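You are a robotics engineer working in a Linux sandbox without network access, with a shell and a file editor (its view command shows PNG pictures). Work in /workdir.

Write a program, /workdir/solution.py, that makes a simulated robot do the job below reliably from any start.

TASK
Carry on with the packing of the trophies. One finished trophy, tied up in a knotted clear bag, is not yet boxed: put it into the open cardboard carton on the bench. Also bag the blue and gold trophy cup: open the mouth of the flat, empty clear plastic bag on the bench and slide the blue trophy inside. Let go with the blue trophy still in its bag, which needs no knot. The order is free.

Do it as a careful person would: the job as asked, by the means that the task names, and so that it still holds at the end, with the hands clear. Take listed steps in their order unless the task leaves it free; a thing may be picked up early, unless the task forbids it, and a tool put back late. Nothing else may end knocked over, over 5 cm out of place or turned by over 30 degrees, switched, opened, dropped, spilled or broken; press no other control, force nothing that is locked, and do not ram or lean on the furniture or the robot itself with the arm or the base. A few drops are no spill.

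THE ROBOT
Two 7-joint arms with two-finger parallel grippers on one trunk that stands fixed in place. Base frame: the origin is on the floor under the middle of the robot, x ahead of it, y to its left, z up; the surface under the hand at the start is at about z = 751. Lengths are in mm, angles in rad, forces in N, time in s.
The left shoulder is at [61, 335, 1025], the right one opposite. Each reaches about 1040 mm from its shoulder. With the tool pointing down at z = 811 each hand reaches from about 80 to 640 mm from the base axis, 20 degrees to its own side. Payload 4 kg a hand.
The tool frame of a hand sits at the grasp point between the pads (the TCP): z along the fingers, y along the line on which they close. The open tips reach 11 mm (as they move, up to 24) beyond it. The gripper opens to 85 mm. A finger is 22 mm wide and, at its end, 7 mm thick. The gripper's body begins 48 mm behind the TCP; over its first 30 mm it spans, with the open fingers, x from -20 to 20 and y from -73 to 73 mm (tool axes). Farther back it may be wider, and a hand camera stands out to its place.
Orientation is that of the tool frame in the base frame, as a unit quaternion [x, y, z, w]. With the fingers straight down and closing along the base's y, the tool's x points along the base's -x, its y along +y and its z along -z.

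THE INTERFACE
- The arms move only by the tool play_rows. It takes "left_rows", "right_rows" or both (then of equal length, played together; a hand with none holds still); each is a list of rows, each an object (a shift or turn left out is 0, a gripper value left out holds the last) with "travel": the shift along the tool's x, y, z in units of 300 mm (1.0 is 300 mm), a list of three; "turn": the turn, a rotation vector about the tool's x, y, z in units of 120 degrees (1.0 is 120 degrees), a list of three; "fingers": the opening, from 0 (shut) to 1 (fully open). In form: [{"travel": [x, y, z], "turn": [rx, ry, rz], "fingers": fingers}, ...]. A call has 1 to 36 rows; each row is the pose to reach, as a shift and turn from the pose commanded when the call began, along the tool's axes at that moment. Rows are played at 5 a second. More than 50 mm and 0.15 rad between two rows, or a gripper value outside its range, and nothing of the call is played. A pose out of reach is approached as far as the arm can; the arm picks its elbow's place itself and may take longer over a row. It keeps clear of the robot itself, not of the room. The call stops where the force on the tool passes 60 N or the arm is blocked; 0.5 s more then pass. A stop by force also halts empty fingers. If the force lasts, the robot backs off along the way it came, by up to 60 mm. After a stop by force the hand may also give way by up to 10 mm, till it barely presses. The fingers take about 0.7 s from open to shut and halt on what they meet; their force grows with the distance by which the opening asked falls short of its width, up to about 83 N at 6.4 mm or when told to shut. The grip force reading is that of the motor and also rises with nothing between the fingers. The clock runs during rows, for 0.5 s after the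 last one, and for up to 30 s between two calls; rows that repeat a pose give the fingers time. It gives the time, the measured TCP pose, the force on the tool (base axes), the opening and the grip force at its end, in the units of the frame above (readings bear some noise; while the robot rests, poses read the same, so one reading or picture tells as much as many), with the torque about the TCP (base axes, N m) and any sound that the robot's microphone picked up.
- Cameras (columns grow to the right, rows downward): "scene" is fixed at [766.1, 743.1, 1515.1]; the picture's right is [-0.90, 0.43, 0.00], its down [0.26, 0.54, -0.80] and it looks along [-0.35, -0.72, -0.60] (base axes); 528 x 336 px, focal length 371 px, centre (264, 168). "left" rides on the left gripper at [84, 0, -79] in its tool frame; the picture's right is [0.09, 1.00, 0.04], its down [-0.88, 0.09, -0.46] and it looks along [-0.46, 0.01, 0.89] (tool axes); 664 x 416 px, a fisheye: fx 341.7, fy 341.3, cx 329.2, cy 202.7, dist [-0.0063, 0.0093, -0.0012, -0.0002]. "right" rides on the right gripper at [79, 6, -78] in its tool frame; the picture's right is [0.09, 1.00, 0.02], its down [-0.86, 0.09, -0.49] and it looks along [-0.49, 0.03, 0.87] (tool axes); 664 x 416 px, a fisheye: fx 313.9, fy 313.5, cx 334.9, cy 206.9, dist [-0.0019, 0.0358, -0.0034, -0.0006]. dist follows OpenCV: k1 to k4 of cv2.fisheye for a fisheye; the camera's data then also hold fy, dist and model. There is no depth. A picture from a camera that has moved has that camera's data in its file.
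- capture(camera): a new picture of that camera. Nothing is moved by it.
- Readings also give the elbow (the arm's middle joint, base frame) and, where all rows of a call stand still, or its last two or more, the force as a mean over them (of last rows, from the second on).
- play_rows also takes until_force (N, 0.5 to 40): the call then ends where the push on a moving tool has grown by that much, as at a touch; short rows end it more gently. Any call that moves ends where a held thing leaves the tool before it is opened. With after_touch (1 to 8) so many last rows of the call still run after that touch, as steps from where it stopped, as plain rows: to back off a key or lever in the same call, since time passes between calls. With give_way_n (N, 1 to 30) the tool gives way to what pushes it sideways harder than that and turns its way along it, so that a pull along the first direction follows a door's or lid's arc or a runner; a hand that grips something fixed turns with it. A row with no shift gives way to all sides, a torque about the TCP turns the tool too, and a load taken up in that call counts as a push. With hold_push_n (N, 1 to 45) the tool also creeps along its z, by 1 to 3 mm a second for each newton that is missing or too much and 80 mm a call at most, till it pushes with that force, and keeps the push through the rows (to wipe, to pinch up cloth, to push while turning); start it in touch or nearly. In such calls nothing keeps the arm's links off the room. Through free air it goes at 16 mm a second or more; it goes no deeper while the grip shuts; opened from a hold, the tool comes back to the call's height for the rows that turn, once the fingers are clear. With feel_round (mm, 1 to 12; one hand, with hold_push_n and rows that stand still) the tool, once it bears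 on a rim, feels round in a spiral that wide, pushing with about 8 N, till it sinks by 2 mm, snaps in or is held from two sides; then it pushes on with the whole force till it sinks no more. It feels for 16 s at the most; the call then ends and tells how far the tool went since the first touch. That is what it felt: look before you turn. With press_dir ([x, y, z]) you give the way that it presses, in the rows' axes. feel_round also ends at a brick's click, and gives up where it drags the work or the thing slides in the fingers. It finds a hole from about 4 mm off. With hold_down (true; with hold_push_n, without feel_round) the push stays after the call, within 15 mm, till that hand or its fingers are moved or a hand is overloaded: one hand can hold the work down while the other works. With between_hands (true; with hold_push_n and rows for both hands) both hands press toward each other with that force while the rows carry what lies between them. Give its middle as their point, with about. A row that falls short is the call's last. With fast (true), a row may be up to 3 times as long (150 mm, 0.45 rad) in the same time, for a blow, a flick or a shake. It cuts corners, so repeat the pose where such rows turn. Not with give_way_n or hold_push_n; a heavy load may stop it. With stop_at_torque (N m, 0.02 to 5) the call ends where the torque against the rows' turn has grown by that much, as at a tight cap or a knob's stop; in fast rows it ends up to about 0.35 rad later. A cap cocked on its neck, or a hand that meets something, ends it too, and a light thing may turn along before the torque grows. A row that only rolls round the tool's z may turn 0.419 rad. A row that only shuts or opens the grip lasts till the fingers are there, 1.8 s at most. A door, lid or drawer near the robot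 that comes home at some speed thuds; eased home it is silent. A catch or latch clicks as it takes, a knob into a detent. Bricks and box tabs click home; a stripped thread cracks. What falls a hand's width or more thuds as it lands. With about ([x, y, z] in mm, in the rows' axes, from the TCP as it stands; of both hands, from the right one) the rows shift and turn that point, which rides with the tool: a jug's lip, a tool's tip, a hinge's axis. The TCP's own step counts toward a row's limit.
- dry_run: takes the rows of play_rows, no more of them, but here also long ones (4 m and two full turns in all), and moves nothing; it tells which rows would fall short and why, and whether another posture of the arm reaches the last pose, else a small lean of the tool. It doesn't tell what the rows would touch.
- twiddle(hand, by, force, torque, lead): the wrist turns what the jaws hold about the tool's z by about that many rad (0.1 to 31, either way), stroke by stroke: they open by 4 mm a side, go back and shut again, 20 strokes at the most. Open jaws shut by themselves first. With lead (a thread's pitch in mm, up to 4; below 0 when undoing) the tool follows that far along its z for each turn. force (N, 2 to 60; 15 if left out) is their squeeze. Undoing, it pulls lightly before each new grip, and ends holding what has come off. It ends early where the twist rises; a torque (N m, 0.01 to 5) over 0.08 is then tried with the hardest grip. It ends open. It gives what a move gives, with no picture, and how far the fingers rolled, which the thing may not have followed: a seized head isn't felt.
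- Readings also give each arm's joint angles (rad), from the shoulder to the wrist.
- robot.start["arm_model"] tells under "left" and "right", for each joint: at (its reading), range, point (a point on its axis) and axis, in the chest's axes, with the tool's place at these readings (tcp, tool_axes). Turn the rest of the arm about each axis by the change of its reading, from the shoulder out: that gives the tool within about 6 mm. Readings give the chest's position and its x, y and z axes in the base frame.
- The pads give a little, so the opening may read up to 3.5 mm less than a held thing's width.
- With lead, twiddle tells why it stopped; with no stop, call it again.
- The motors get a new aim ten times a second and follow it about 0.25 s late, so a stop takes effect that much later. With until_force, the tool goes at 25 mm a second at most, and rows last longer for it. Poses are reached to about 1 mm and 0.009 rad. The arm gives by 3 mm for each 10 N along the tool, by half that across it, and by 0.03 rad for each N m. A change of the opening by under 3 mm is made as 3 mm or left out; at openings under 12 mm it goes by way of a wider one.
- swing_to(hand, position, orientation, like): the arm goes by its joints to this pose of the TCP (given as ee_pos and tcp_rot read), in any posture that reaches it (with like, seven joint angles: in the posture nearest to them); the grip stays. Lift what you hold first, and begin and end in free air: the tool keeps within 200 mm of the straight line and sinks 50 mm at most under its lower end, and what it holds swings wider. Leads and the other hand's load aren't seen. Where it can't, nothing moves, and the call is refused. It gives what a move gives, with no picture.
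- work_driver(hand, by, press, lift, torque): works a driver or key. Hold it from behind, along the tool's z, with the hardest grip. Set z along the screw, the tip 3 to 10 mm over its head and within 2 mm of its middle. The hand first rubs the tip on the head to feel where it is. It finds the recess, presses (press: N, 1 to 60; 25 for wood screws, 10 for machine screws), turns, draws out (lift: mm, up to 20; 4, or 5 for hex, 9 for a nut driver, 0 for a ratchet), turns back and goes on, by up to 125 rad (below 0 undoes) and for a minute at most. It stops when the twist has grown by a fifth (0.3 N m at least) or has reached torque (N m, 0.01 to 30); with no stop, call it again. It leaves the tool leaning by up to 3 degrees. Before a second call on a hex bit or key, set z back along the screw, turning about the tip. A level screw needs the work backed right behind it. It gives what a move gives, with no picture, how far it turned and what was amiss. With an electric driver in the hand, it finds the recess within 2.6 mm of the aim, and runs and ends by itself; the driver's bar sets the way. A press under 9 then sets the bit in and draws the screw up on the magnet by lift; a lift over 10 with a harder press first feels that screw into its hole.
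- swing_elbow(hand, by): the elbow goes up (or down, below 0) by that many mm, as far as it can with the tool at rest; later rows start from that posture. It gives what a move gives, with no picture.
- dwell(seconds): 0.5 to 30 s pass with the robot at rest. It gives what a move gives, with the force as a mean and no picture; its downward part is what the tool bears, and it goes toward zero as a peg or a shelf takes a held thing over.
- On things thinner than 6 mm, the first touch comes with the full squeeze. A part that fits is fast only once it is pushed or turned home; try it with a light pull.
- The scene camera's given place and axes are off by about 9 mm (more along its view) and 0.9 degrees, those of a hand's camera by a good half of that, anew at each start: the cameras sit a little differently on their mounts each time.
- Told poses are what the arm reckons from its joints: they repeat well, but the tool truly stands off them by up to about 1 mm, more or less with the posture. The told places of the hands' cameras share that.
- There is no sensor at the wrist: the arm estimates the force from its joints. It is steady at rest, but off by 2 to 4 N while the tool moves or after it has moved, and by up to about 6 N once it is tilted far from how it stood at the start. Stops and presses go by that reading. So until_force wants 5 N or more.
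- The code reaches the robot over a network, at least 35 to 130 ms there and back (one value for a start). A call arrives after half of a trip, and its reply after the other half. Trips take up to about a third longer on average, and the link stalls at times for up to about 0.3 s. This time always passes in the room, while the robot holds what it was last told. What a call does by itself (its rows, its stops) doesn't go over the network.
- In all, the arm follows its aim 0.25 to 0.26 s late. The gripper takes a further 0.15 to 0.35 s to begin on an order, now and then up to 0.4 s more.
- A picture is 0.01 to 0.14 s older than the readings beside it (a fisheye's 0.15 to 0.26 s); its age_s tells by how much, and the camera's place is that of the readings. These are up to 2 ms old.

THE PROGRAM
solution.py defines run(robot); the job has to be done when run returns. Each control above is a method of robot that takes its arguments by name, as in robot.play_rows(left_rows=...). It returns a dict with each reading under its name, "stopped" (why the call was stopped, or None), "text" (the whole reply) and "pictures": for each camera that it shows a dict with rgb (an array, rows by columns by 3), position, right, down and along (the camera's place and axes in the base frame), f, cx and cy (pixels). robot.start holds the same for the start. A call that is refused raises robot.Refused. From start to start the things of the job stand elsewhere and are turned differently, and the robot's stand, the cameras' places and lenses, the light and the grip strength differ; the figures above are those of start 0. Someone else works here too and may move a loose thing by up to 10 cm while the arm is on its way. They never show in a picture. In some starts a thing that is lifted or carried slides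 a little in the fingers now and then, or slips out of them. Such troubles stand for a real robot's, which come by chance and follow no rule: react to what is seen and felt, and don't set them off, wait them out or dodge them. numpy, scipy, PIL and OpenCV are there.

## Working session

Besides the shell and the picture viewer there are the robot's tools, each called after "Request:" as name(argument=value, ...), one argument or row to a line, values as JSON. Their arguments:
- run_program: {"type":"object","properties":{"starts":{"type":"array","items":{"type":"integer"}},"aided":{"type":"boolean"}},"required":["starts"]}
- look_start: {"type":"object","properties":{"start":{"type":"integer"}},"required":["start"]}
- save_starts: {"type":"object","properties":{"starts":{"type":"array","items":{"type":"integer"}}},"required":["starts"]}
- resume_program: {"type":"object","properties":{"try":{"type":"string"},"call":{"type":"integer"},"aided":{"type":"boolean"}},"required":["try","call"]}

Start 0 reads:
time: 0.0
left_ee_pos: [446.4, 110.4, 1121.5]
left_tcp_rot: [0.0, 1.0, 0.0, 0.001]
left_ft_force: [0.0, 0.0, 0.0]
left_wrist_torque: [0.0, 0.0, 0.0]
left_opening: 85.3
left_finger_force: 0.0
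left_joint angles: [0.255, 0.342, -0.398, 1.227, 0.131, 1.595, 2.513]
left_elbow: [195.9, 300.9, 1422.0]
right_ee_pos: [393.3, -239.0, 1187.5]
right_tcp_rot: [0.001, 1.0, 0.001, 0.001]
right_ft_force: [0.0, 0.0, 0.0]
right_wrist_torque: [0.0, 0.0, 0.0]
right_opening: 85.3
right_finger_force: 0.0
right_joint angles: [2.278, -0.433, 1.403, 1.346, 0.445, 1.843, 2.375]
right_elbow: [178.8, -453.0, 1409.0]
chest position: [0.1, -0.0, 1024.7]
chest axes: [[1.0, 0.0, 0.0], [0.0, 1.0, 0.0], [0.0, 0.0, 1.0]]
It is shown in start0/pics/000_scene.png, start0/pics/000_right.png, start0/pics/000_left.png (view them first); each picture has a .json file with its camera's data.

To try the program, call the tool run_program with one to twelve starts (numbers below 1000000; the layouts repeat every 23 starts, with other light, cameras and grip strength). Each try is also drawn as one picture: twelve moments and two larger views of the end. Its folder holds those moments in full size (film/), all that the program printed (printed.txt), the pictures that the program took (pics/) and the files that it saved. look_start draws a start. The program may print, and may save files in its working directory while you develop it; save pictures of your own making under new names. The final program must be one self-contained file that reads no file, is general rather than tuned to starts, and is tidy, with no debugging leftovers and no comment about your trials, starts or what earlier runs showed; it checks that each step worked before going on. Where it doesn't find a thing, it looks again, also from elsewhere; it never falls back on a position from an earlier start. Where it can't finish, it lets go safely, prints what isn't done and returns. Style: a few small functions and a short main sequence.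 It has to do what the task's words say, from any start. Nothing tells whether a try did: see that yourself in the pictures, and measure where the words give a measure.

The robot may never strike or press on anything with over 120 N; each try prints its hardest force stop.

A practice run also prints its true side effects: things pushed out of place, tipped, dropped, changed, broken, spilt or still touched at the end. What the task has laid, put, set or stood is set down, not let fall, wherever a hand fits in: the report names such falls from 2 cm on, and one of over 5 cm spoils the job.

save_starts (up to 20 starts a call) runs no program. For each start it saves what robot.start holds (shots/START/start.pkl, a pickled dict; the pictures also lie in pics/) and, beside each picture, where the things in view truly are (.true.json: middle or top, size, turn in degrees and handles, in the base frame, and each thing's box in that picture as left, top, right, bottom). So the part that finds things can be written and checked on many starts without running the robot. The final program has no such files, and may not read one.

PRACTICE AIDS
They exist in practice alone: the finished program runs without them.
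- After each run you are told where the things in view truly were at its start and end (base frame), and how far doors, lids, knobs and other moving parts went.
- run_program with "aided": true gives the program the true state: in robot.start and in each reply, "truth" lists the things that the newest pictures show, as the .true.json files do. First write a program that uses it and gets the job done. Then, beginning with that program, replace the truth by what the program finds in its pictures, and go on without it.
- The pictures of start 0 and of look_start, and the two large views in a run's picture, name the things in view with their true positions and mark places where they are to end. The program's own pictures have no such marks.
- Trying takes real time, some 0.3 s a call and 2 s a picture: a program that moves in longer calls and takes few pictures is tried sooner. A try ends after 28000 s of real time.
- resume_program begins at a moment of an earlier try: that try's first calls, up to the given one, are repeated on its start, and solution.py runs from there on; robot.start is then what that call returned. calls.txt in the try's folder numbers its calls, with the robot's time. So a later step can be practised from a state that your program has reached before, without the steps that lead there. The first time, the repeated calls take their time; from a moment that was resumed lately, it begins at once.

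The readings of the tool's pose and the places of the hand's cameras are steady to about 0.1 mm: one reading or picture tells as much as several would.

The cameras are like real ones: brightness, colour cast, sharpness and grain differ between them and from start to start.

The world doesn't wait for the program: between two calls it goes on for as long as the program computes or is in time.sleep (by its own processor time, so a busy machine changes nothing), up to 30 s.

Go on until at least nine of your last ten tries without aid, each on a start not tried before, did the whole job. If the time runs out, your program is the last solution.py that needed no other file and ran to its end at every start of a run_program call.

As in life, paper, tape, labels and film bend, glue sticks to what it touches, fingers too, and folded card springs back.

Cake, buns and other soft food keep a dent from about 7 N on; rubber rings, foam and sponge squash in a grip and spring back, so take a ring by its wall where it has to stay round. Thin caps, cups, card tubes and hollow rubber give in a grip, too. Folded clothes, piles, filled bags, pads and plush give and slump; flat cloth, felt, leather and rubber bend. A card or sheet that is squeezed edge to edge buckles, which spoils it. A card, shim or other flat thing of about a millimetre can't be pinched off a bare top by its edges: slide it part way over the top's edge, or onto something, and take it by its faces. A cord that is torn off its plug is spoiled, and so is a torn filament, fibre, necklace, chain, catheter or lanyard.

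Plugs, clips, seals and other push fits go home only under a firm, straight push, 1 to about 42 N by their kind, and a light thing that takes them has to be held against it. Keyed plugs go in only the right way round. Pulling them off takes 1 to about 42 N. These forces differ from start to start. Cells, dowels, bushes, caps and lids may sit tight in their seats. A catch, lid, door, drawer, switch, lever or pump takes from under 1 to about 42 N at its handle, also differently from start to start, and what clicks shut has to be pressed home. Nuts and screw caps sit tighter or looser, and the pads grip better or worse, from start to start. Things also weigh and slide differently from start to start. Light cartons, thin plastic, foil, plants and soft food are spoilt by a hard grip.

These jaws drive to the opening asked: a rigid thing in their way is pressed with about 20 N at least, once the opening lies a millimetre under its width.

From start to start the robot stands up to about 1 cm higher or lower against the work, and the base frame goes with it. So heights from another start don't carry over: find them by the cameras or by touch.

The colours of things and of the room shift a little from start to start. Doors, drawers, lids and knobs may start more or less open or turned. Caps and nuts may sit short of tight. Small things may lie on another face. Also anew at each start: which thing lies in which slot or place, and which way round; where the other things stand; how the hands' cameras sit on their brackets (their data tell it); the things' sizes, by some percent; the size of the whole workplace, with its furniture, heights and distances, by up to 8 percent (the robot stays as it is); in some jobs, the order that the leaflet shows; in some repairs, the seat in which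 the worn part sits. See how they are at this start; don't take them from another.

```bash
cd /workdir; ls -laR . | head -50; cat start0/pics/*.json; nproc; free -g; python3 -V
```

```text
.:
total 16
drwxr-xr-x  4 agent agent 4096 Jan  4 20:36 .
drwxr-xr-x 22 root  root  4096 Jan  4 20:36 ..
drwxr-xr-x  2 agent agent 4096 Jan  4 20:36 pics
drwxr-xr-x  3 agent agent 4096 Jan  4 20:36 start0

./pics:
total 8
drwxr-xr-x 2 agent agent 4096 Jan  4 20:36 .
drwxr-xr-x 4 agent agent 4096 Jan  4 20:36 ..

./start0:
total 12
drwxr-xr-x 3 agent agent 4096 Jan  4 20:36 .
drwxr-xr-x 4 agent agent 4096 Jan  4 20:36 ..
drwxr-xr-x 2 agent agent 4096 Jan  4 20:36 pics

./start0/pics:
total 1080
drwxr-xr-x 2 agent agent   4096 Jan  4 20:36 .
drwxr-xr-x 3 agent agent   4096 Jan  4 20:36 ..
-rw-r--r-- 1 agent agent    275 Jan  1  1970 000_left.json
-rw-r--r-- 1 agent agent 366895 Jan  1  1970 000_left.png
-rw-r--r-- 1 agent agent    276 Jan  1  1970 000_right.json
-rw-r--r-- 1 agent agent 405433 Jan  1  1970 000_right.png
-rw-r--r-- 1 agent agent    196 Jan  1  1970 000_scene.json
-rw-r--r-- 1 agent agent 308956 Jan  1  1970 000_scene.png
{"position": [361.3, 111.0, 1200.6], "right": [-0.0844, 0.9958, -0.0352], "down": [0.8835, 0.0911, 0.4595], "along": [0.4607, 0.0077, -0.8875], "f": 341.7, "cx": 329.2, "cy": 202.7, "fy": 341.3, "dist": [-0.0063, 0.0093, -0.0012, -0.0002], "model": "fisheye", "age_s": 0.228}{"position": [313.8, -233.5, 1265.0], "right": [-0.0895, 0.9957, -0.0215], "down": [0.8635, 0.0883, 0.4965], "along": [0.4963, 0.0258, -0.8678], "f": 313.9, "cx": 334.9, "cy": 206.9, "fy": 313.5, "dist": [-0.0019, 0.0358, -0.0034, -0.0006], "model": "fisheye", "age_s": 0.229}{"position": [766.1, 743.1, 1515.1], "right": [-0.9005, 0.4349, 0.0], "down": [0.2612, 0.5408, -0.7995], "along":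 [-0.3478, -0.7199, -0.6006], "f": 370.6, "cx": 264.0, "cy": 168.0, "age_s": 0.072}2
               total        used        free      shared  buff/cache   available
Mem:               3           0           3           0           0           3
Swap:              0           0           0
Python 3.13.15
```

View /workdir/start0/pics/000_scene.png

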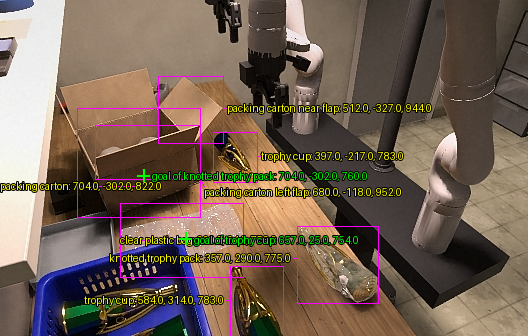

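View /workdir/start0/pics/000_right.png

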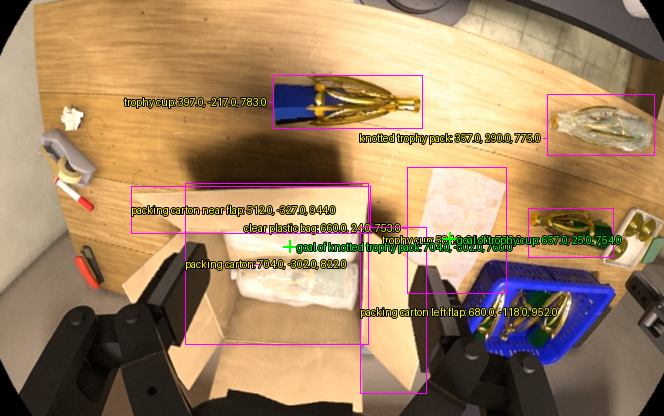

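View /workdir/start0/pics/000_left.png

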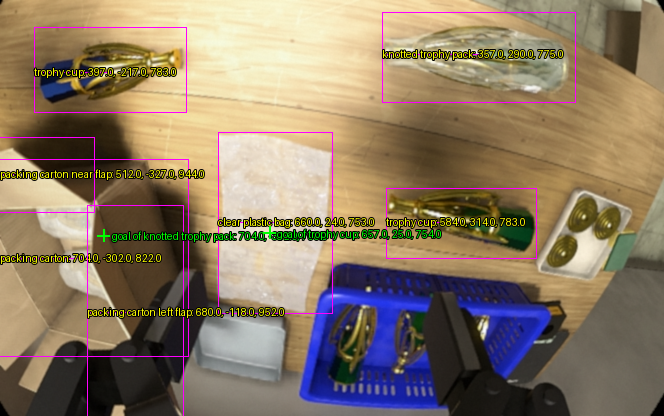

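Request:
save_starts(
  starts=[0,1,2,3,4,5,6,7,8,9,10,11],
)

```text
shots/0: start.pkl, pics/000_scene.true.json, pics/000_right.true.json, pics/000_left.true.json
shots/1: start.pkl, pics/000_scene.true.json, pics/000_right.true.json, pics/000_left.true.json
shots/2: start.pkl, pics/000_scene.true.json, pics/000_right.true.json, pics/000_left.true.json
shots/3: start.pkl, pics/000_scene.true.json, pics/000_right.true.json, pics/000_left.true.json
shots/4: start.pkl, pics/000_scene.true.json, pics/000_right.true.json, pics/000_left.true.json
shots/5: start.pkl, pics/000_scene.true.json, pics/000_right.true.json, pics/000_left.true.json
shots/6: start.pkl, pics/000_scene.true.json, pics/000_right.true.json, pics/000_left.true.json
shots/7: start.pkl, pics/000_scene.true.json, pics/000_right.true.json, pics/000_left.true.json
shots/8: start.pkl, pics/000_scene.true.json, pics/000_right.true.json, pics/000_left.true.json
shots/9: start.pkl, pics/000_scene.true.json, pics/000_right.true.json, pics/000_left.true.json
shots/10: start.pkl, pics/000_scene.true.json, pics/000_right.true.json, pics/000_left.true.json
shots/11: start.pkl, pics/000_scene.true.json, pics/000_right.true.json, pics/000_left.true.json
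```

Request:
save_starts(
  starts=[12,13,14,15,16,17,18,19,20,21,22],
)

```text
shots/12: start.pkl, pics/000_scene.true.json, pics/000_right.true.json, pics/000_left.true.json
shots/13: start.pkl, pics/000_scene.true.json, pics/000_right.true.json, pics/000_left.true.json
shots/14: start.pkl, pics/000_scene.true.json, pics/000_right.true.json, pics/000_left.true.json
shots/15: start.pkl, pics/000_scene.true.json, pics/000_right.true.json, pics/000_left.true.json
shots/16: start.pkl, pics/000_scene.true.json, pics/000_right.true.json, pics/000_left.true.json
shots/17: start.pkl, pics/000_scene.true.json, pics/000_right.true.json, pics/000_left.true.json
shots/18: start.pkl, pics/000_scene.true.json, pics/000_right.true.json, pics/000_left.true.json
shots/19: start.pkl, pics/000_scene.true.json, pics/000_right.true.json, pics/000_left.true.json
shots/20: start.pkl, pics/000_scene.true.json, pics/000_right.true.json, pics/000_left.true.json
shots/21: start.pkl, pics/000_scene.true.json, pics/000_right.true.json, pics/000_left.true.json
shots/22: start.pkl, pics/000_scene.true.json, pics/000_right.true.json, pics/000_left.true.json
```

```bash
cd /workdir; ls -la shots/0 shots/0/pics; cat shots/0/pics/000_right.true.json; python3 -c "
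import pickle
d=pickle.load(open('shots/0/start.pkl','rb'))
for k,v in d.items():
    if k=='pictures':
        for c,p in v.items(): print(c,{a:(b if a!='rgb' else b.shape) for a,b in p.items()})
    else: print(k,v)
"; pip list 2>/dev/null
```

```text
shots/0:
total 2156
drwxr-xr-x  3 agent agent    4096 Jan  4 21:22 .
drwxr-xr-x 25 agent agent    4096 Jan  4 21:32 ..
drwxr-xr-x  2 agent agent    4096 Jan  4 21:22 pics
-rw-r--r--  1 agent agent 2194426 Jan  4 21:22 start.pkl

shots/0/pics:
total 1100
drwxr-xr-x 2 agent agent   4096 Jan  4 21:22 .
drwxr-xr-x 3 agent agent   4096 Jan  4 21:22 ..
-rw-r--r-- 1 agent agent    275 Jan  1  1970 000_left.json
-rw-r--r-- 1 agent agent 370114 Jan  1  1970 000_left.png
-rw-r--r-- 1 agent agent   1451 Jan  1  1970 000_left.true.json
-rw-r--r-- 1 agent agent    276 Jan  1  1970 000_right.json
-rw-r--r-- 1 agent agent 411660 Jan  1  1970 000_right.png
-rw-r--r-- 1 agent agent   1454 Jan  1  1970 000_right.true.json
-rw-r--r-- 1 agent agent    196 Jan  1  1970 000_scene.json
-rw-r--r-- 1 agent agent 303625 Jan  1  1970 000_scene.png
-rw-r--r-- 1 agent agent   1453 Jan  1  1970 000_scene.true.json
{"time_s": 0.0, "things": [{"name": "knotted trophy pack", "centre": [357.0, 290.0, 775.0], "size": [87.0, 88.0, 247.0], "yaw": 10.0, "tilt": 85, "foot_top_z": [705.0, 845.0], "box": [547, 94, 654, 155]}, {"name": "packing carton", "centre": [704.0, -302.0, 822.0], "size": [293.0, 283.0, 142.0], "yaw": -83.0, "tilt": 0, "foot_top_z": [751.0, 893.0], "box": [185, 183, 368, 344]}, {"name": "trophy cup", "centre": [397.0, -217.0, 783.0], "size": [84.0, 88.0, 227.0], "yaw": 104.0, "tilt": 85, "foot_top_z": [731.0, 836.0], "box": [273, 75, 422, 128]}, {"name": "clear plastic bag", "centre": [660.0, 24.0, 753.0], "corners": [[823.0, 90.0, 755.0],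 [512.0, 111.0, 752.0], [498.0, -49.0, 753.0], [809.0, -70.0, 755.0]], "top_z": 760.0, "box": [407, 167, 506, 293]}, {"name": "packing carton near flap", "centre": [512.0, -327.0, 944.0], "handles": [[465.0, -333.0, 983.0]], "moves": "turns", "axis": [0.13, -0.99, 0.0], "pivot": [565.0, -320.0, 899.0], "now": 140.3, "shut_open": [0.0, 140.0], "box": [131, 186, 370, 233]}, {"name": "packing carton left flap", "centre": [680.0, -118.0, 952.0], "handles": [[676.0, -84.0, 1002.0]], "moves": "turns", "axis": [-0.99, -0.13, 0.0], "pivot": [685.0, -159.0, 895.0], "now": 125.1, "shut_open": [0.0, 125.0], "box": [360, 227, 426, 393]}, {"name": "trophy cup", "centre": [584.0, 314.0, 783.0], "size": [84.0, 88.0, 227.0], "yaw": -104.0, "tilt": 85, "foot_top_z": [731.0, 836.0], "box": [528, 208, 613, 257]}]}stopped None
text time: 0.0
left_ee_pos: [446.4, 110.4, 1121.5]
left_tcp_rot: [0.0, 1.0, 0.0, 0.001]
left_ft_force: [0.0, 0.0, 0.0]
left_wrist_torque: [0.0, 0.0, 0.0]
left_opening: 85.3
left_finger_force: 0.0
left_joint angles: [0.255, 0.342, -0.398, 1.227, 0.131, 1.595, 2.513]
left_elbow: [195.9, 300.9, 1422.0]
right_ee_pos: [393.3, -239.0, 1187.5]
right_tcp_rot: [0.001, 1.0, 0.001, 0.001]
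right_ft_force: [0.0, 0.0, 0.0]
right_wrist_torque: [0.0, 0.0, 0.0]
right_opening: 85.3
right_finger_force: 0.0
right_joint angles: [2.278, -0.433, 1.403, 1.346, 0.445, 1.843, 2.375]
right_elbow: [178.8, -453.0, 1409.0]
chest position: [0.1, -0.0, 1024.7]
chest axes: [[1.0, 0.0, 0.0], [0.0, 1.0, 0.0], [0.0, 0.0, 1.0]]
time 0.0
left_ee_pos [446.4, 110.4, 1121.5]
left_tcp_rot [0.0, 1.0, 0.0, 0.001]
left_ft_force [0.0, 0.0, 0.0]
left_wrist_torque [0.0, 0.0, 0.0]
left_opening 85.3
left_finger_force 0.0
left_joint angles [0.255, 0.342, -0.398, 1.227, 0.131, 1.595, 2.513]
left_elbow [195.9, 300.9, 1422.0]
right_ee_pos [393.3, -239.0, 1187.5]
right_tcp_rot [0.001, 1.0, 0.001, 0.001]
right_ft_force [0.0, 0.0, 0.0]
right_wrist_torque [0.0, 0.0, 0.0]
right_opening 85.3
right_finger_force 0.0
right_joint angles [2.278, -0.433, 1.403, 1.346, 0.445, 1.843, 2.375]
right_elbow [178.8, -453.0, 1409.0]
chest position [0.1, -0.0, 1024.7]
chest axes [[1.0, 0.0, 0.0], [0.0, 1.0, 0.0], [0.0, 0.0, 1.0]]
scene {'position': array([ 766.1,  743.1, 1515.1]), 'right': array([-0.9005,  0.4349,  0.    ]), 'down': array([ 0.2612,  0.5408, -0.7995]), 'along': array([-0.3478, -0.7199, -0.6006]), 'f': 370.6, 'cx': 264.0, 'cy': 168.0, 'age_s': 0.072, 'rgb': (336, 528, 3)}
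right {'position': array([ 313.8, -233.5, 1265. ]), 'right': array([-0.0895,  0.9957, -0.0215]), 'down': array([0.8635, 0.0883, 0.4965]), 'along': array([ 0.4963,  0.0258, -0.8678]), 'f': 313.9, 'cx': 334.9, 'cy': 206.9, 'fy': 313.5, 'dist': array([-0.0019,  0.0358, -0.0034, -0.0006]), 'model': 'fisheye', 'age_s': 0.229, 'rgb': (416, 664, 3)}
left {'position': array([ 361.3,  111. , 1200.6]), 'right': array([-0.0844,  0.9958, -0.0352]), 'down': array([0.8835, 0.0911, 0.4595]), 'along': array([ 0.4607,  0.0077, -0.8875]), 'f': 341.7, 'cx': 329.2, 'cy': 202.7, 'fy': 341.3, 'dist': array([-0.0063,  0.0093, -0.0012, -0.0002]), 'model': 'fisheye', 'age_s': 0.228, 'rgb': (416, 664, 3)}
arm_model {'left': {'at': [0.25447, 0.34226, -0.39881, 1.22749, 0.13125, 1.59523, 2.5131], 'range': [[-3.05433, 3.05433], [-2.19911, 2.19911], [-3.05433, 3.05433], [0.03491, 2.53073], [-3.05433, 3.05433], [-2.04204, 2.04204], [-3.05433, 3.05433]], 'point': [[60.0, 330.0, -128.4], [61.4, 335.2, 0.0], [131.3, 323.6, 198.2], [195.9, 300.7, 397.2], [360.7, 173.1, 403.4], [446.2, 110.6, 406.1], [446.3, 110.4, 238.6]], 'axis': [[0.0, 0.0, -1.0], [0.2517, 0.9678, 0.0], [0.3249, -0.0845, 0.942], [0.5859, 0.7998, -0.1303], [0.8084, -0.588, 0.0257], [0.5882, 0.8087, 0.0004], [0.0013, -0.0004, -1.0]], 'slides': [False, False, False, False, False, False, False], 'tcp': [446.5, 110.4, 96.6], 'tool_axes': [[-1.0, 0.0004, -0.0013], [0.0004, 1.0, -0.0004], [0.0013, -0.0004, -1.0]]}, 'right': {'at': [2.27818, -0.43249, 1.40255, 1.34617, 0.44419, 1.84307, 2.37609], 'range': [[-3.05433, 3.05433], [-2.19911, 2.19911], [-3.05433, 3.05433], [0.03491, 2.53073], [-3.05433, 3.05433], [-2.04204, 2.04204], [-3.05433, 3.05433]], 'point': [[60.0, -330.0, -128.4], [64.1, -326.5, 0.0], [126.2, -389.4, 191.0], [179.0, -452.8,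 384.6], [319.3, -310.3, 443.7], [392.8, -239.6, 472.4], [393.0, -239.3, 304.9]], 'axis': [[0.0, 0.0, 1.0], [-0.7601, -0.6499, 0.0], [-0.2724, 0.3186, -0.9079], [-0.709, 0.5715, 0.4133], [-0.6949, -0.6663, -0.2707], [-0.692, 0.7219, -0.0005], [-0.0017, -0.0009, 1.0]], 'slides': [False, False, False, False, False, False, False], 'tcp': [393.2, -239.1, 162.9], 'tool_axes': [[-1.0, 0.0012, -0.0017], [0.0012, 1.0, 0.0009], [0.0017, 0.0009, -1.0]]}}
```

```bash
cd /workdir; mkdir -p v; cat > tools.py <<'E'
import pickle, json, numpy as np, cv2
from PIL import Image
def load(s): return pickle.load(open(f'/workdir/shots/{s}/start.pkl','rb'))
def truth(s):
    out=[]
    for c in ('scene','right','left'):
        for t in json.load(open(f'/workdir/shots/{s}/pics/000_{c}.true.json'))['things']:
            if not any(o['name']==t['name'] and o['centre']==t['centre'] for o in out): out.append(t)
    return out
def sheet(ims,cols,path,scale=1):
    h=max(i.shape[0] for i in ims); w=max(i.shape[1] for i in ims)
    rows=(len(ims)+cols-1)//cols
    S=np.zeros((rows*h,cols*w,3),np.uint8)
    for k,i in enumerate(ims):
        if i.ndim==2: i=np.dstack([i]*3)
        S[k//cols*h:k//cols*h+i.shape[0],k%cols*w:k%cols*w+i.shape[1]]=i[...,:3]
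    if scale!=1: S=cv2.resize(S,None,fx=scale,fy=scale,interpolation=cv2.INTER_CUBIC if scale>1 else cv2.INTER_AREA)
    Image.fromarray(S).save(path)
E
python3 -c "
from tools import *
for s in range(23):
    print(s, load(s)['left_ee_pos'], load(s)['right_ee_pos'], load(s)['pictures']['scene']['position'])
    for t in truth(s):
        print('   ',{k:v for k,v in t.items() if k not in('box','moves','shut_open','foot_top_z')})
for c in ('scene','left','right'):
    sheet([load(s)['pictures'][c]['rgb'] for s in range(12)],3,f'v/{c}_a.png')
    sheet([load(s)['pictures'][c]['rgb'] for s in range(12,23)],3,f'v/{c}_b.png')
    sheet([load(0)['pictures'][c]['rgb']],1,f'v/{c}_0.png',2.5)
" | grep -v flap
```

```text
0 [446.4, 110.4, 1121.5] [393.3, -239.0, 1187.5] [ 766.1  743.1 1515.1]
    {'name': 'knotted trophy pack', 'centre': [357.0, 290.0, 775.0], 'size': [87.0, 88.0, 247.0], 'yaw': 10.0, 'tilt': 85}
    {'name': 'packing carton', 'centre': [704.0, -302.0, 822.0], 'size': [293.0, 283.0, 142.0], 'yaw': -83.0, 'tilt': 0}
    {'name': 'trophy cup', 'centre': [397.0, -217.0, 783.0], 'size': [84.0, 88.0, 227.0], 'yaw': 104.0, 'tilt': 85}
    {'name': 'clear plastic bag', 'centre': [660.0, 24.0, 753.0], 'corners': [[823.0, 90.0, 755.0], [512.0, 111.0, 752.0], [498.0, -49.0, 753.0], [809.0, -70.0, 755.0]], 'top_z': 760.0}
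    {'name': 'trophy cup', 'centre': [584.0, 314.0, 783.0], 'size': [84.0, 88.0, 227.0], 'yaw': -104.0, 'tilt': 85}
1 [366.6, 83.7, 1216.1] [346.3, -147.8, 1217.3] [ 923.3 -755.  1933.1]
    {'name': 'knotted trophy pack', 'centre': [377.0, 366.0, 891.0], 'size': [99.0, 100.0, 281.0], 'yaw': 18.0, 'tilt': 85}
    {'name': 'packing carton', 'centre': [770.0, -505.0, 945.0], 'size': [332.0, 322.0, 161.0], 'yaw': -13.0, 'tilt': 0}
    {'name': 'trophy cup', 'centre': [406.0, -204.0, 901.0], 'size': [96.0, 100.0, 258.0], 'yaw': 89.0, 'tilt': 85}
    {'name': 'clear plastic bag', 'centre': [725.0, 93.0, 867.0], 'corners': [[904.0, 180.0, 868.0], [550.0, 179.0, 868.0], [547.0, -4.0, 866.0], [901.0, -2.0, 868.0]], 'top_z': 874.0}
2 [331.4, 177.7, 1205.9] [330.5, -178.9, 1239.1] [ 650.7  610.5 1914.2]
    {'name': 'knotted trophy pack', 'centre': [375.0, 353.0, 882.0], 'size': [98.0, 99.0, 278.0], 'yaw': 25.0, 'tilt': 85}
    {'name': 'packing carton', 'centre': [749.0, -303.0, 936.0], 'size': [329.0, 318.0, 159.0], 'yaw': -8.0, 'tilt': 0}
    {'name': 'trophy cup', 'centre': [407.0, -204.0, 892.0], 'size': [95.0, 99.0, 255.0], 'yaw': 72.0, 'tilt': 85}
    {'name': 'clear plastic bag', 'centre': [714.0, 97.0, 858.0], 'corners': [[888.0, 188.0, 860.0], [539.0, 177.0, 859.0], [541.0, -3.0, 858.0], [890.0, 8.0, 860.0]], 'top_z': 865.0}
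3 [353.7, 129.3, 1220.2] [382.3, -255.0, 1197.7] [ 563.7  829.  1630.8]
    {'name': 'knotted trophy pack', 'centre': [400.0, 344.0, 875.0], 'size': [97.0, 98.0, 276.0], 'yaw': -11.0, 'tilt': 85}
    {'name': 'packing carton', 'centre': [713.0, -434.0, 928.0], 'size': [326.0, 316.0, 158.0], 'yaw': 91.0, 'tilt': 0}
    {'name': 'trophy cup', 'centre': [379.0, -221.0, 884.0], 'size': [94.0, 98.0, 253.0], 'yaw': 86.0, 'tilt': 85}
    {'name': 'clear plastic bag', 'centre': [712.0, 46.0, 851.0], 'corners': [[893.0, 120.0, 853.0], [547.0, 143.0, 852.0], [531.0, -36.0, 850.0], [878.0, -58.0, 852.0]], 'top_z': 858.0}
    {'name': 'bagged trophy', 'centre': [642.0, -438.0, 889.0], 'corners': [[655.0, -284.0, 874.0], [592.0, -314.0, 881.0], [590.0, -579.0, 907.0], [700.0, -577.0, 908.0]], 'top_z': 963.0}
4 [332.6, 176.1, 1179.8] [333.3, -173.8, 1179.7] [ 650.5 -908.3 1817.3]
    {'name': 'knotted trophy pack', 'centre': [548.0, 422.0, 859.0], 'size': [95.0, 97.0, 270.0], 'yaw': 3.0, 'tilt': 85}
    {'name': 'packing carton', 'centre': [931.0, -489.0, 911.0], 'size': [320.0, 310.0, 155.0], 'yaw': -113.0, 'tilt': 0}
    {'name': 'trophy cup', 'centre': [509.0, -110.0, 869.0], 'size': [92.0, 96.0, 248.0], 'yaw': 66.0, 'tilt': 85}
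    {'name': 'clear plastic bag', 'centre': [839.0, 147.0, 836.0], 'corners': [[1018.0, 216.0, 838.0], [678.0, 245.0, 834.0], [660.0, 70.0, 836.0], [999.0, 42.0, 837.0]], 'top_z': 843.0}
5 [359.2, 112.5, 1172.6] [305.5, -219.4, 1222.3] [-306.  -765.7 1880.9]
    {'name': 'knotted trophy pack', 'centre': [404.0, 285.0, 851.0], 'size': [96.0, 97.0, 272.0], 'yaw': -1.0, 'tilt': 85}
    {'name': 'packing carton', 'centre': [691.0, -401.0, 903.0], 'size': [322.0, 312.0, 156.0], 'yaw': -5.0, 'tilt': 0}
    {'name': 'trophy cup', 'centre': [357.0, -273.0, 860.0], 'size': [93.0, 97.0, 250.0], 'yaw': 65.0, 'tilt': 85}
    {'name': 'clear plastic bag', 'centre': [693.0, -21.0, 827.0], 'corners': [[875.0, 43.0, 829.0], [534.0, 81.0, 825.0], [511.0, -94.0, 827.0], [852.0, -132.0, 829.0]], 'top_z': 834.0}
6 [368.0, 79.3, 1176.5] [391.6, -241.3, 1177.1] [  845.4 -1106.3  1756.5]
    {'name': 'knotted trophy pack', 'centre': [380.0, 363.0, 855.0], 'size': [96.0, 98.0, 275.0], 'yaw': 16.0, 'tilt': 85}
    {'name': 'packing carton', 'centre': [859.0, -574.0, 907.0], 'size': [325.0, 314.0, 157.0], 'yaw': -41.0, 'tilt': 0}
    {'name': 'trophy cup', 'centre': [399.0, -183.0, 864.0], 'size': [93.0, 98.0, 252.0], 'yaw': 70.0, 'tilt': 85}
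    {'name': 'clear plastic bag', 'centre': [714.0, 103.0, 831.0], 'corners': [[890.0, 187.0, 833.0], [544.0, 189.0, 832.0], [539.0, 10.0, 830.0], [885.0, 9.0, 832.0]], 'top_z': 838.0}
7 [457.5, 52.5, 1205.4] [359.0, -288.1, 1204.8] [-140.3 -521.3 2024.9]
    {'name': 'knotted trophy pack', 'centre': [314.0, 293.0, 880.0], 'size': [99.0, 100.0, 281.0], 'yaw': 20.0, 'tilt': 85}
    {'name': 'packing carton', 'centre': [579.0, -646.0, 934.0], 'size': [332.0, 322.0, 161.0], 'yaw': -88.0, 'tilt': 0}
    {'name': 'trophy cup', 'centre': [320.0, -281.0, 890.0], 'size': [96.0, 100.0, 258.0], 'yaw': 87.0, 'tilt': 85}
    {'name': 'clear plastic bag', 'centre': [650.0, 2.0, 856.0], 'corners': [[833.0, 82.0, 857.0], [479.0, 95.0, 857.0], [469.0, -87.0, 855.0], [822.0, -100.0, 857.0]], 'top_z': 863.0}
    {'name': 'trophy lid', 'centre': [502.0, -514.0, 902.0], 'size': [83.0, 80.0, 27.0], 'yaw': -75.0, 'tilt': 85}
    {'name': 'trophy cup', 'centre': [554.0, 328.0, 890.0], 'size': [96.0, 100.0, 258.0], 'yaw': -83.0, 'tilt': 85}
8 [351.3, 133.5, 1227.8] [350.8, -134.5, 1198.4] [ 771.   704.8 1763.8]
    {'name': 'knotted trophy pack', 'centre': [363.0, 352.0, 874.0], 'size': [98.0, 100.0, 279.0], 'yaw': 5.0, 'tilt': 85}
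    {'name': 'packing carton', 'centre': [744.0, -274.0, 927.0], 'size': [331.0, 320.0, 160.0], 'yaw': -174.0, 'tilt': 0}
    {'name': 'trophy cup', 'centre': [421.0, -230.0, 884.0], 'size': [95.0, 99.0, 256.0], 'yaw': 93.0, 'tilt': 85}
    {'name': 'clear plastic bag', 'centre': [724.0, 78.0, 850.0], 'corners': [[898.0, 172.0, 851.0], [547.0, 156.0, 851.0], [551.0, -25.0, 849.0], [903.0, -10.0, 851.0]], 'top_z': 857.0}
9 [441.5, 128.8, 1080.9] [395.7, -234.4, 1174.6] [ 751.9 1101.3 1678. ]
    {'name': 'knotted trophy pack', 'centre': [355.0, 315.0, 773.0], 'size': [86.0, 88.0, 245.0], 'yaw': 0.0, 'tilt': 85}
    {'name': 'packing carton', 'centre': [686.0, -466.0, 820.0], 'size': [290.0, 281.0, 141.0], 'yaw': 133.0, 'tilt': 0}
    {'name': 'trophy cup', 'centre': [406.0, -194.0, 781.0], 'size': [84.0, 87.0, 225.0], 'yaw': 89.0, 'tilt': 85}
    {'name': 'clear plastic bag', 'centre': [653.0, 60.0, 751.0], 'corners': [[811.0, 133.0, 753.0], [502.0, 138.0, 750.0], [496.0, -21.0, 751.0], [805.0, -26.0, 753.0]], 'top_z': 758.0}
    {'name': 'trophy cup', 'centre': [563.0, 343.0, 781.0], 'size': [84.0, 87.0, 225.0], 'yaw': -82.0, 'tilt': 85}
10 [337.9, 163.7, 1216.9] [349.6, -138.1, 1242.5] [ 435.4 1188.5 1907. ]
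    {'name': 'knotted trophy pack', 'centre': [384.0, 400.0, 892.0], 'size': [98.0, 100.0, 280.0], 'yaw': 19.0, 'tilt': 85}
    {'name': 'packing carton', 'centre': [850.0, -436.0, 946.0], 'size': [332.0, 321.0, 160.0], 'yaw': 43.0, 'tilt': 0}
    {'name': 'trophy cup', 'centre': [428.0, -174.0, 902.0], 'size': [95.0, 100.0, 257.0], 'yaw': 73.0, 'tilt': 85}
    {'name': 'clear plastic bag', 'centre': [732.0, 134.0, 868.0], 'corners': [[907.0, 229.0, 869.0], [554.0, 214.0, 869.0], [559.0, 31.0, 867.0], [911.0, 47.0, 869.0]], 'top_z': 875.0}
11 [349.7, 137.5, 1164.3] [342.7, -154.7, 1200.1] [-166.  -802.2 2138.4]
    {'name': 'knotted trophy pack', 'centre': [355.0, 354.0, 844.0], 'size': [95.0, 97.0, 271.0], 'yaw': 10.0, 'tilt': 85}
    {'name': 'packing carton', 'centre': [738.0, -484.0, 896.0], 'size': [321.0, 310.0, 155.0], 'yaw': 83.0, 'tilt': 0}
    {'name': 'trophy cup', 'centre': [369.0, -187.0, 853.0], 'size': [92.0, 96.0, 248.0], 'yaw': 92.0, 'tilt': 85}
    {'name': 'clear plastic bag', 'centre': [669.0, 106.0, 821.0], 'corners': [[839.0, 195.0, 822.0], [498.0, 185.0, 822.0], [500.0, 9.0, 820.0], [841.0, 20.0, 822.0]], 'top_z': 827.0}
12 [436.6, 143.1, 1070.2] [402.4, -224.3, 1118.1] [ 904.6 -824.4 1643.7]
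    {'name': 'knotted trophy pack', 'centre': [316.0, 331.0, 764.0], 'size': [85.0, 86.0, 241.0], 'yaw': 25.0, 'tilt': 85}
    {'name': 'packing carton', 'centre': [789.0, -457.0, 810.0], 'size': [285.0, 276.0, 138.0], 'yaw': 5.0, 'tilt': 0}
    {'name': 'trophy cup', 'centre': [395.0, -156.0, 772.0], 'size': [82.0, 86.0, 221.0], 'yaw': 97.0, 'tilt': 85}
    {'name': 'clear plastic bag', 'centre': [638.0, 126.0, 743.0], 'corners': [[782.0, 218.0, 744.0], [480.0, 183.0, 741.0], [495.0, 27.0, 742.0], [797.0, 62.0, 744.0]], 'top_z': 749.0}
    {'name': 'trophy cup', 'centre': [514.0, 391.0, 772.0], 'size': [82.0, 86.0, 221.0], 'yaw': -74.0, 'tilt': 85}
13 [360.7, 107.1, 1162.6] [333.2, -175.1, 1189.1] [ 597.4 -762.2 1847.2]
    {'name': 'knotted trophy pack', 'centre': [353.0, 286.0, 773.0], 'size': [85.0, 87.0, 243.0], 'yaw': 28.0, 'tilt': 85}
    {'name': 'packing carton', 'centre': [751.0, -451.0, 820.0], 'size': [288.0, 278.0, 139.0], 'yaw': -132.0, 'tilt': 0}
    {'name': 'trophy cup', 'centre': [367.0, -219.0, 782.0], 'size': [83.0, 86.0, 223.0], 'yaw': 71.0, 'tilt': 85}
    {'name': 'clear plastic bag', 'centre': [640.0, 39.0, 752.0], 'corners': [[795.0, 116.0, 753.0], [488.0, 112.0, 750.0], [487.0, -46.0, 752.0], [793.0, -42.0, 753.0]], 'top_z': 758.0}
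14 [360.9, 108.5, 1204.3] [325.4, -187.5, 1204.7] [ 158.6  443.9 2055.8]
    {'name': 'knotted trophy pack', 'centre': [315.0, 365.0, 881.0], 'size': [97.0, 99.0, 277.0], 'yaw': 11.0, 'tilt': 85}
    {'name': 'packing carton', 'centre': [903.0, -524.0, 934.0], 'size': [328.0, 318.0, 159.0], 'yaw': -78.0, 'tilt': 0}
    {'name': 'trophy cup', 'centre': [364.0, -211.0, 890.0], 'size': [94.0, 99.0, 254.0], 'yaw': 73.0, 'tilt': 85}
    {'name': 'clear plastic bag', 'centre': [664.0, 95.0, 857.0], 'corners': [[837.0, 188.0, 858.0], [488.0, 172.0, 855.0], [492.0, -8.0, 856.0], [841.0, 8.0, 858.0]], 'top_z': 864.0}
15 [375.7, 18.3, 1233.2] [355.0, -292.0, 1197.8] [ 754.9 -893.5 2018.5]
    {'name': 'knotted trophy pack', 'centre': [410.0, 288.0, 873.0], 'size': [98.0, 100.0, 279.0], 'yaw': -5.0, 'tilt': 85}
    {'name': 'packing carton', 'centre': [817.0, -635.0, 927.0], 'size': [330.0, 319.0, 160.0], 'yaw': 9.0, 'tilt': 0}
    {'name': 'trophy cup', 'centre': [363.0, -285.0, 883.0], 'size': [95.0, 99.0, 256.0], 'yaw': 85.0, 'tilt': 85}
    {'name': 'clear plastic bag', 'centre': [702.0, -18.0, 849.0], 'corners': [[886.0, 55.0, 851.0], [536.0, 81.0, 850.0], [519.0, -99.0, 849.0], [869.0, -125.0, 850.0]], 'top_z': 856.0}
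16 [372.2, 55.1, 1179.1] [363.0, -283.4, 1180.1] [  454.5 -1031.3  1733.5]
    {'name': 'knotted trophy pack', 'centre': [435.0, 290.0, 859.0], 'size': [95.0, 97.0, 271.0], 'yaw': 6.0, 'tilt': 85}
    {'name': 'packing carton', 'centre': [717.0, -594.0, 911.0], 'size': [321.0, 310.0, 155.0], 'yaw': -5.0, 'tilt': 0}
    {'name': 'trophy cup', 'centre': [382.0, -258.0, 869.0], 'size': [92.0, 96.0, 249.0], 'yaw': 86.0, 'tilt': 85}
    {'name': 'clear plastic bag', 'centre': [712.0, 1.0, 836.0], 'corners': [[891.0, 71.0, 837.0], [551.0, 98.0, 834.0], [533.0, -77.0, 835.0], [874.0, -104.0, 837.0]], 'top_z': 843.0}
    {'name': 'trophy lid', 'centre': [594.0, -512.0, 880.0], 'size': [80.0, 78.0, 26.0], 'yaw': -2.0, 'tilt': 85}
17 [459.5, 20.9, 1178.8] [376.0, -265.5, 1139.6] [ 781.3  396.6 1885.8]
    {'name': 'knotted trophy pack', 'centre': [344.0, 235.0, 772.0], 'size': [87.0, 88.0, 247.0], 'yaw': -1.0, 'tilt': 85}
    {'name': 'packing carton', 'centre': [712.0, -568.0, 819.0], 'size': [292.0, 283.0, 141.0], 'yaw': -31.0, 'tilt': 0}
    {'name': 'trophy cup', 'centre': [349.0, -264.0, 780.0], 'size': [84.0, 88.0, 226.0], 'yaw': 86.0, 'tilt': 85}
    {'name': 'clear plastic bag', 'centre': [647.0, -24.0, 751.0], 'corners': [[809.0, 42.0, 752.0], [499.0, 62.0, 749.0], [486.0, -98.0, 750.0], [796.0, -117.0, 752.0]], 'top_z': 757.0}
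18 [453.5, 74.1, 1104.6] [403.2, -221.2, 1099.9] [ 314.8  737.5 1414.4]
    {'name': 'knotted trophy pack', 'centre': [384.0, 201.0, 764.0], 'size': [86.0, 88.0, 245.0], 'yaw': 16.0, 'tilt': 85}
    {'name': 'packing carton', 'centre': [626.0, -323.0, 811.0], 'size': [290.0, 281.0, 141.0], 'yaw': -8.0, 'tilt': 0}
    {'name': 'trophy cup', 'centre': [399.0, -290.0, 773.0], 'size': [84.0, 87.0, 225.0], 'yaw': 104.0, 'tilt': 85}
    {'name': 'clear plastic bag', 'centre': [664.0, -54.0, 743.0], 'corners': [[826.0, 8.0, 745.0], [518.0, 34.0, 741.0], [502.0, -124.0, 743.0], [810.0, -150.0, 744.0]], 'top_z': 749.0}
    {'name': 'bagged trophy', 'centre': [633.0, -259.0, 777.0], 'corners': [[517.0, -192.0, 793.0], [502.0, -289.0, 794.0], [766.0, -294.0, 764.0], [749.0, -233.0, 770.0]], 'top_z': 843.0}
    {'name': 'trophy cup', 'centre': [594.0, 234.0, 773.0], 'size': [84.0, 87.0, 225.0], 'yaw': -86.0, 'tilt': 85}
    {'name': 'trophy cup', 'centre': [635.0, -259.0, 779.0], 'size': [84.0, 87.0, 225.0], 'yaw': 0.0, 'tilt': 85}
    {'name': 'bagged trophy', 'centre': [614.0, -385.0, 777.0], 'corners': [[496.0, -322.0, 777.0], [483.0, -420.0, 795.0], [717.0, -444.0, 771.0], [753.0, -392.0, 764.0]], 'top_z': 840.0}
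    {'name': 'trophy cup', 'centre': [617.0, -385.0, 779.0], 'size': [84.0, 87.0, 225.0], 'yaw': 4.0, 'tilt': 85}
19 [348.8, 140.3, 1201.1] [338.3, -163.2, 1201.2] [ 731.3 -927.6 1784.7]
    {'name': 'knotted trophy pack', 'centre': [324.0, 370.0, 876.0], 'size': [99.0, 100.0, 280.0], 'yaw': 26.0, 'tilt': 85}
    {'name': 'packing carton', 'centre': [704.0, -474.0, 930.0], 'size': [332.0, 321.0, 161.0], 'yaw': 115.0, 'tilt': 0}
    {'name': 'trophy cup', 'centre': [375.0, -211.0, 886.0], 'size': [95.0, 100.0, 257.0], 'yaw': 108.0, 'tilt': 85}
    {'name': 'clear plastic bag', 'centre': [657.0, 83.0, 852.0], 'corners': [[836.0, 169.0, 853.0], [483.0, 170.0, 853.0], [479.0, -12.0, 851.0], [832.0, -13.0, 853.0]], 'top_z': 859.0}
20 [438.7, 139.3, 1088.5] [417.0, -194.2, 1144.2] [ 796.1 -964.1 1663.3]
    {'name': 'knotted trophy pack', 'centre': [315.0, 308.0, 778.0], 'size': [88.0, 89.0, 249.0], 'yaw': 22.0, 'tilt': 85}
    {'name': 'packing carton', 'centre': [787.0, -498.0, 826.0], 'size': [295.0, 285.0, 143.0], 'yaw': -180.0, 'tilt': 0}
    {'name': 'trophy cup', 'centre': [380.0, -179.0, 787.0], 'size': [85.0, 89.0, 229.0], 'yaw': 96.0, 'tilt': 85}
    {'name': 'clear plastic bag', 'centre': [633.0, 113.0, 757.0], 'corners': [[783.0, 207.0, 758.0], [471.0, 172.0, 755.0], [486.0, 11.0, 756.0], [798.0, 46.0, 758.0]], 'top_z': 763.0}
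    {'name': 'trophy cup', 'centre': [506.0, 386.0, 787.0], 'size': [85.0, 89.0, 229.0], 'yaw': -74.0, 'tilt': 85}
21 [354.3, 126.0, 1217.7] [325.4, -188.3, 1218.0] [ 441.4  839.8 1726.9]
    {'name': 'knotted trophy pack', 'centre': [363.0, 352.0, 892.0], 'size': [99.0, 101.0, 282.0], 'yaw': 25.0, 'tilt': 85}
    {'name': 'packing carton', 'centre': [797.0, -477.0, 946.0], 'size': [333.0, 323.0, 161.0], 'yaw': 110.0, 'tilt': 0}
    {'name': 'trophy cup', 'centre': [436.0, -228.0, 902.0], 'size': [96.0, 100.0, 258.0], 'yaw': 92.0, 'tilt': 85}
    {'name': 'clear plastic bag', 'centre': [708.0, 76.0, 868.0], 'corners': [[885.0, 168.0, 870.0], [531.0, 158.0, 869.0], [532.0, -25.0, 867.0], [887.0, -15.0, 869.0]], 'top_z': 875.0}
22 [355.0, 123.1, 1170.2] [391.8, -240.7, 1190.5] [ 575.6 1000.7 1783.5]
    {'name': 'knotted trophy pack', 'centre': [408.0, 283.0, 765.0], 'size': [85.0, 87.0, 243.0], 'yaw': 15.0, 'tilt': 85}
    {'name': 'packing carton', 'centre': [724.0, -341.0, 812.0], 'size': [287.0, 278.0, 139.0], 'yaw': -3.0, 'tilt': 0}
    {'name': 'trophy cup', 'centre': [379.0, -213.0, 774.0], 'size': [83.0, 86.0, 223.0], 'yaw': 66.0, 'tilt': 85}
    {'name': 'clear plastic bag', 'centre': [676.0, 17.0, 744.0], 'corners': [[837.0, 79.0, 746.0], [532.0, 105.0, 742.0], [516.0, -52.0, 744.0], [820.0, -77.0, 745.0]], 'top_z': 750.0}
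```

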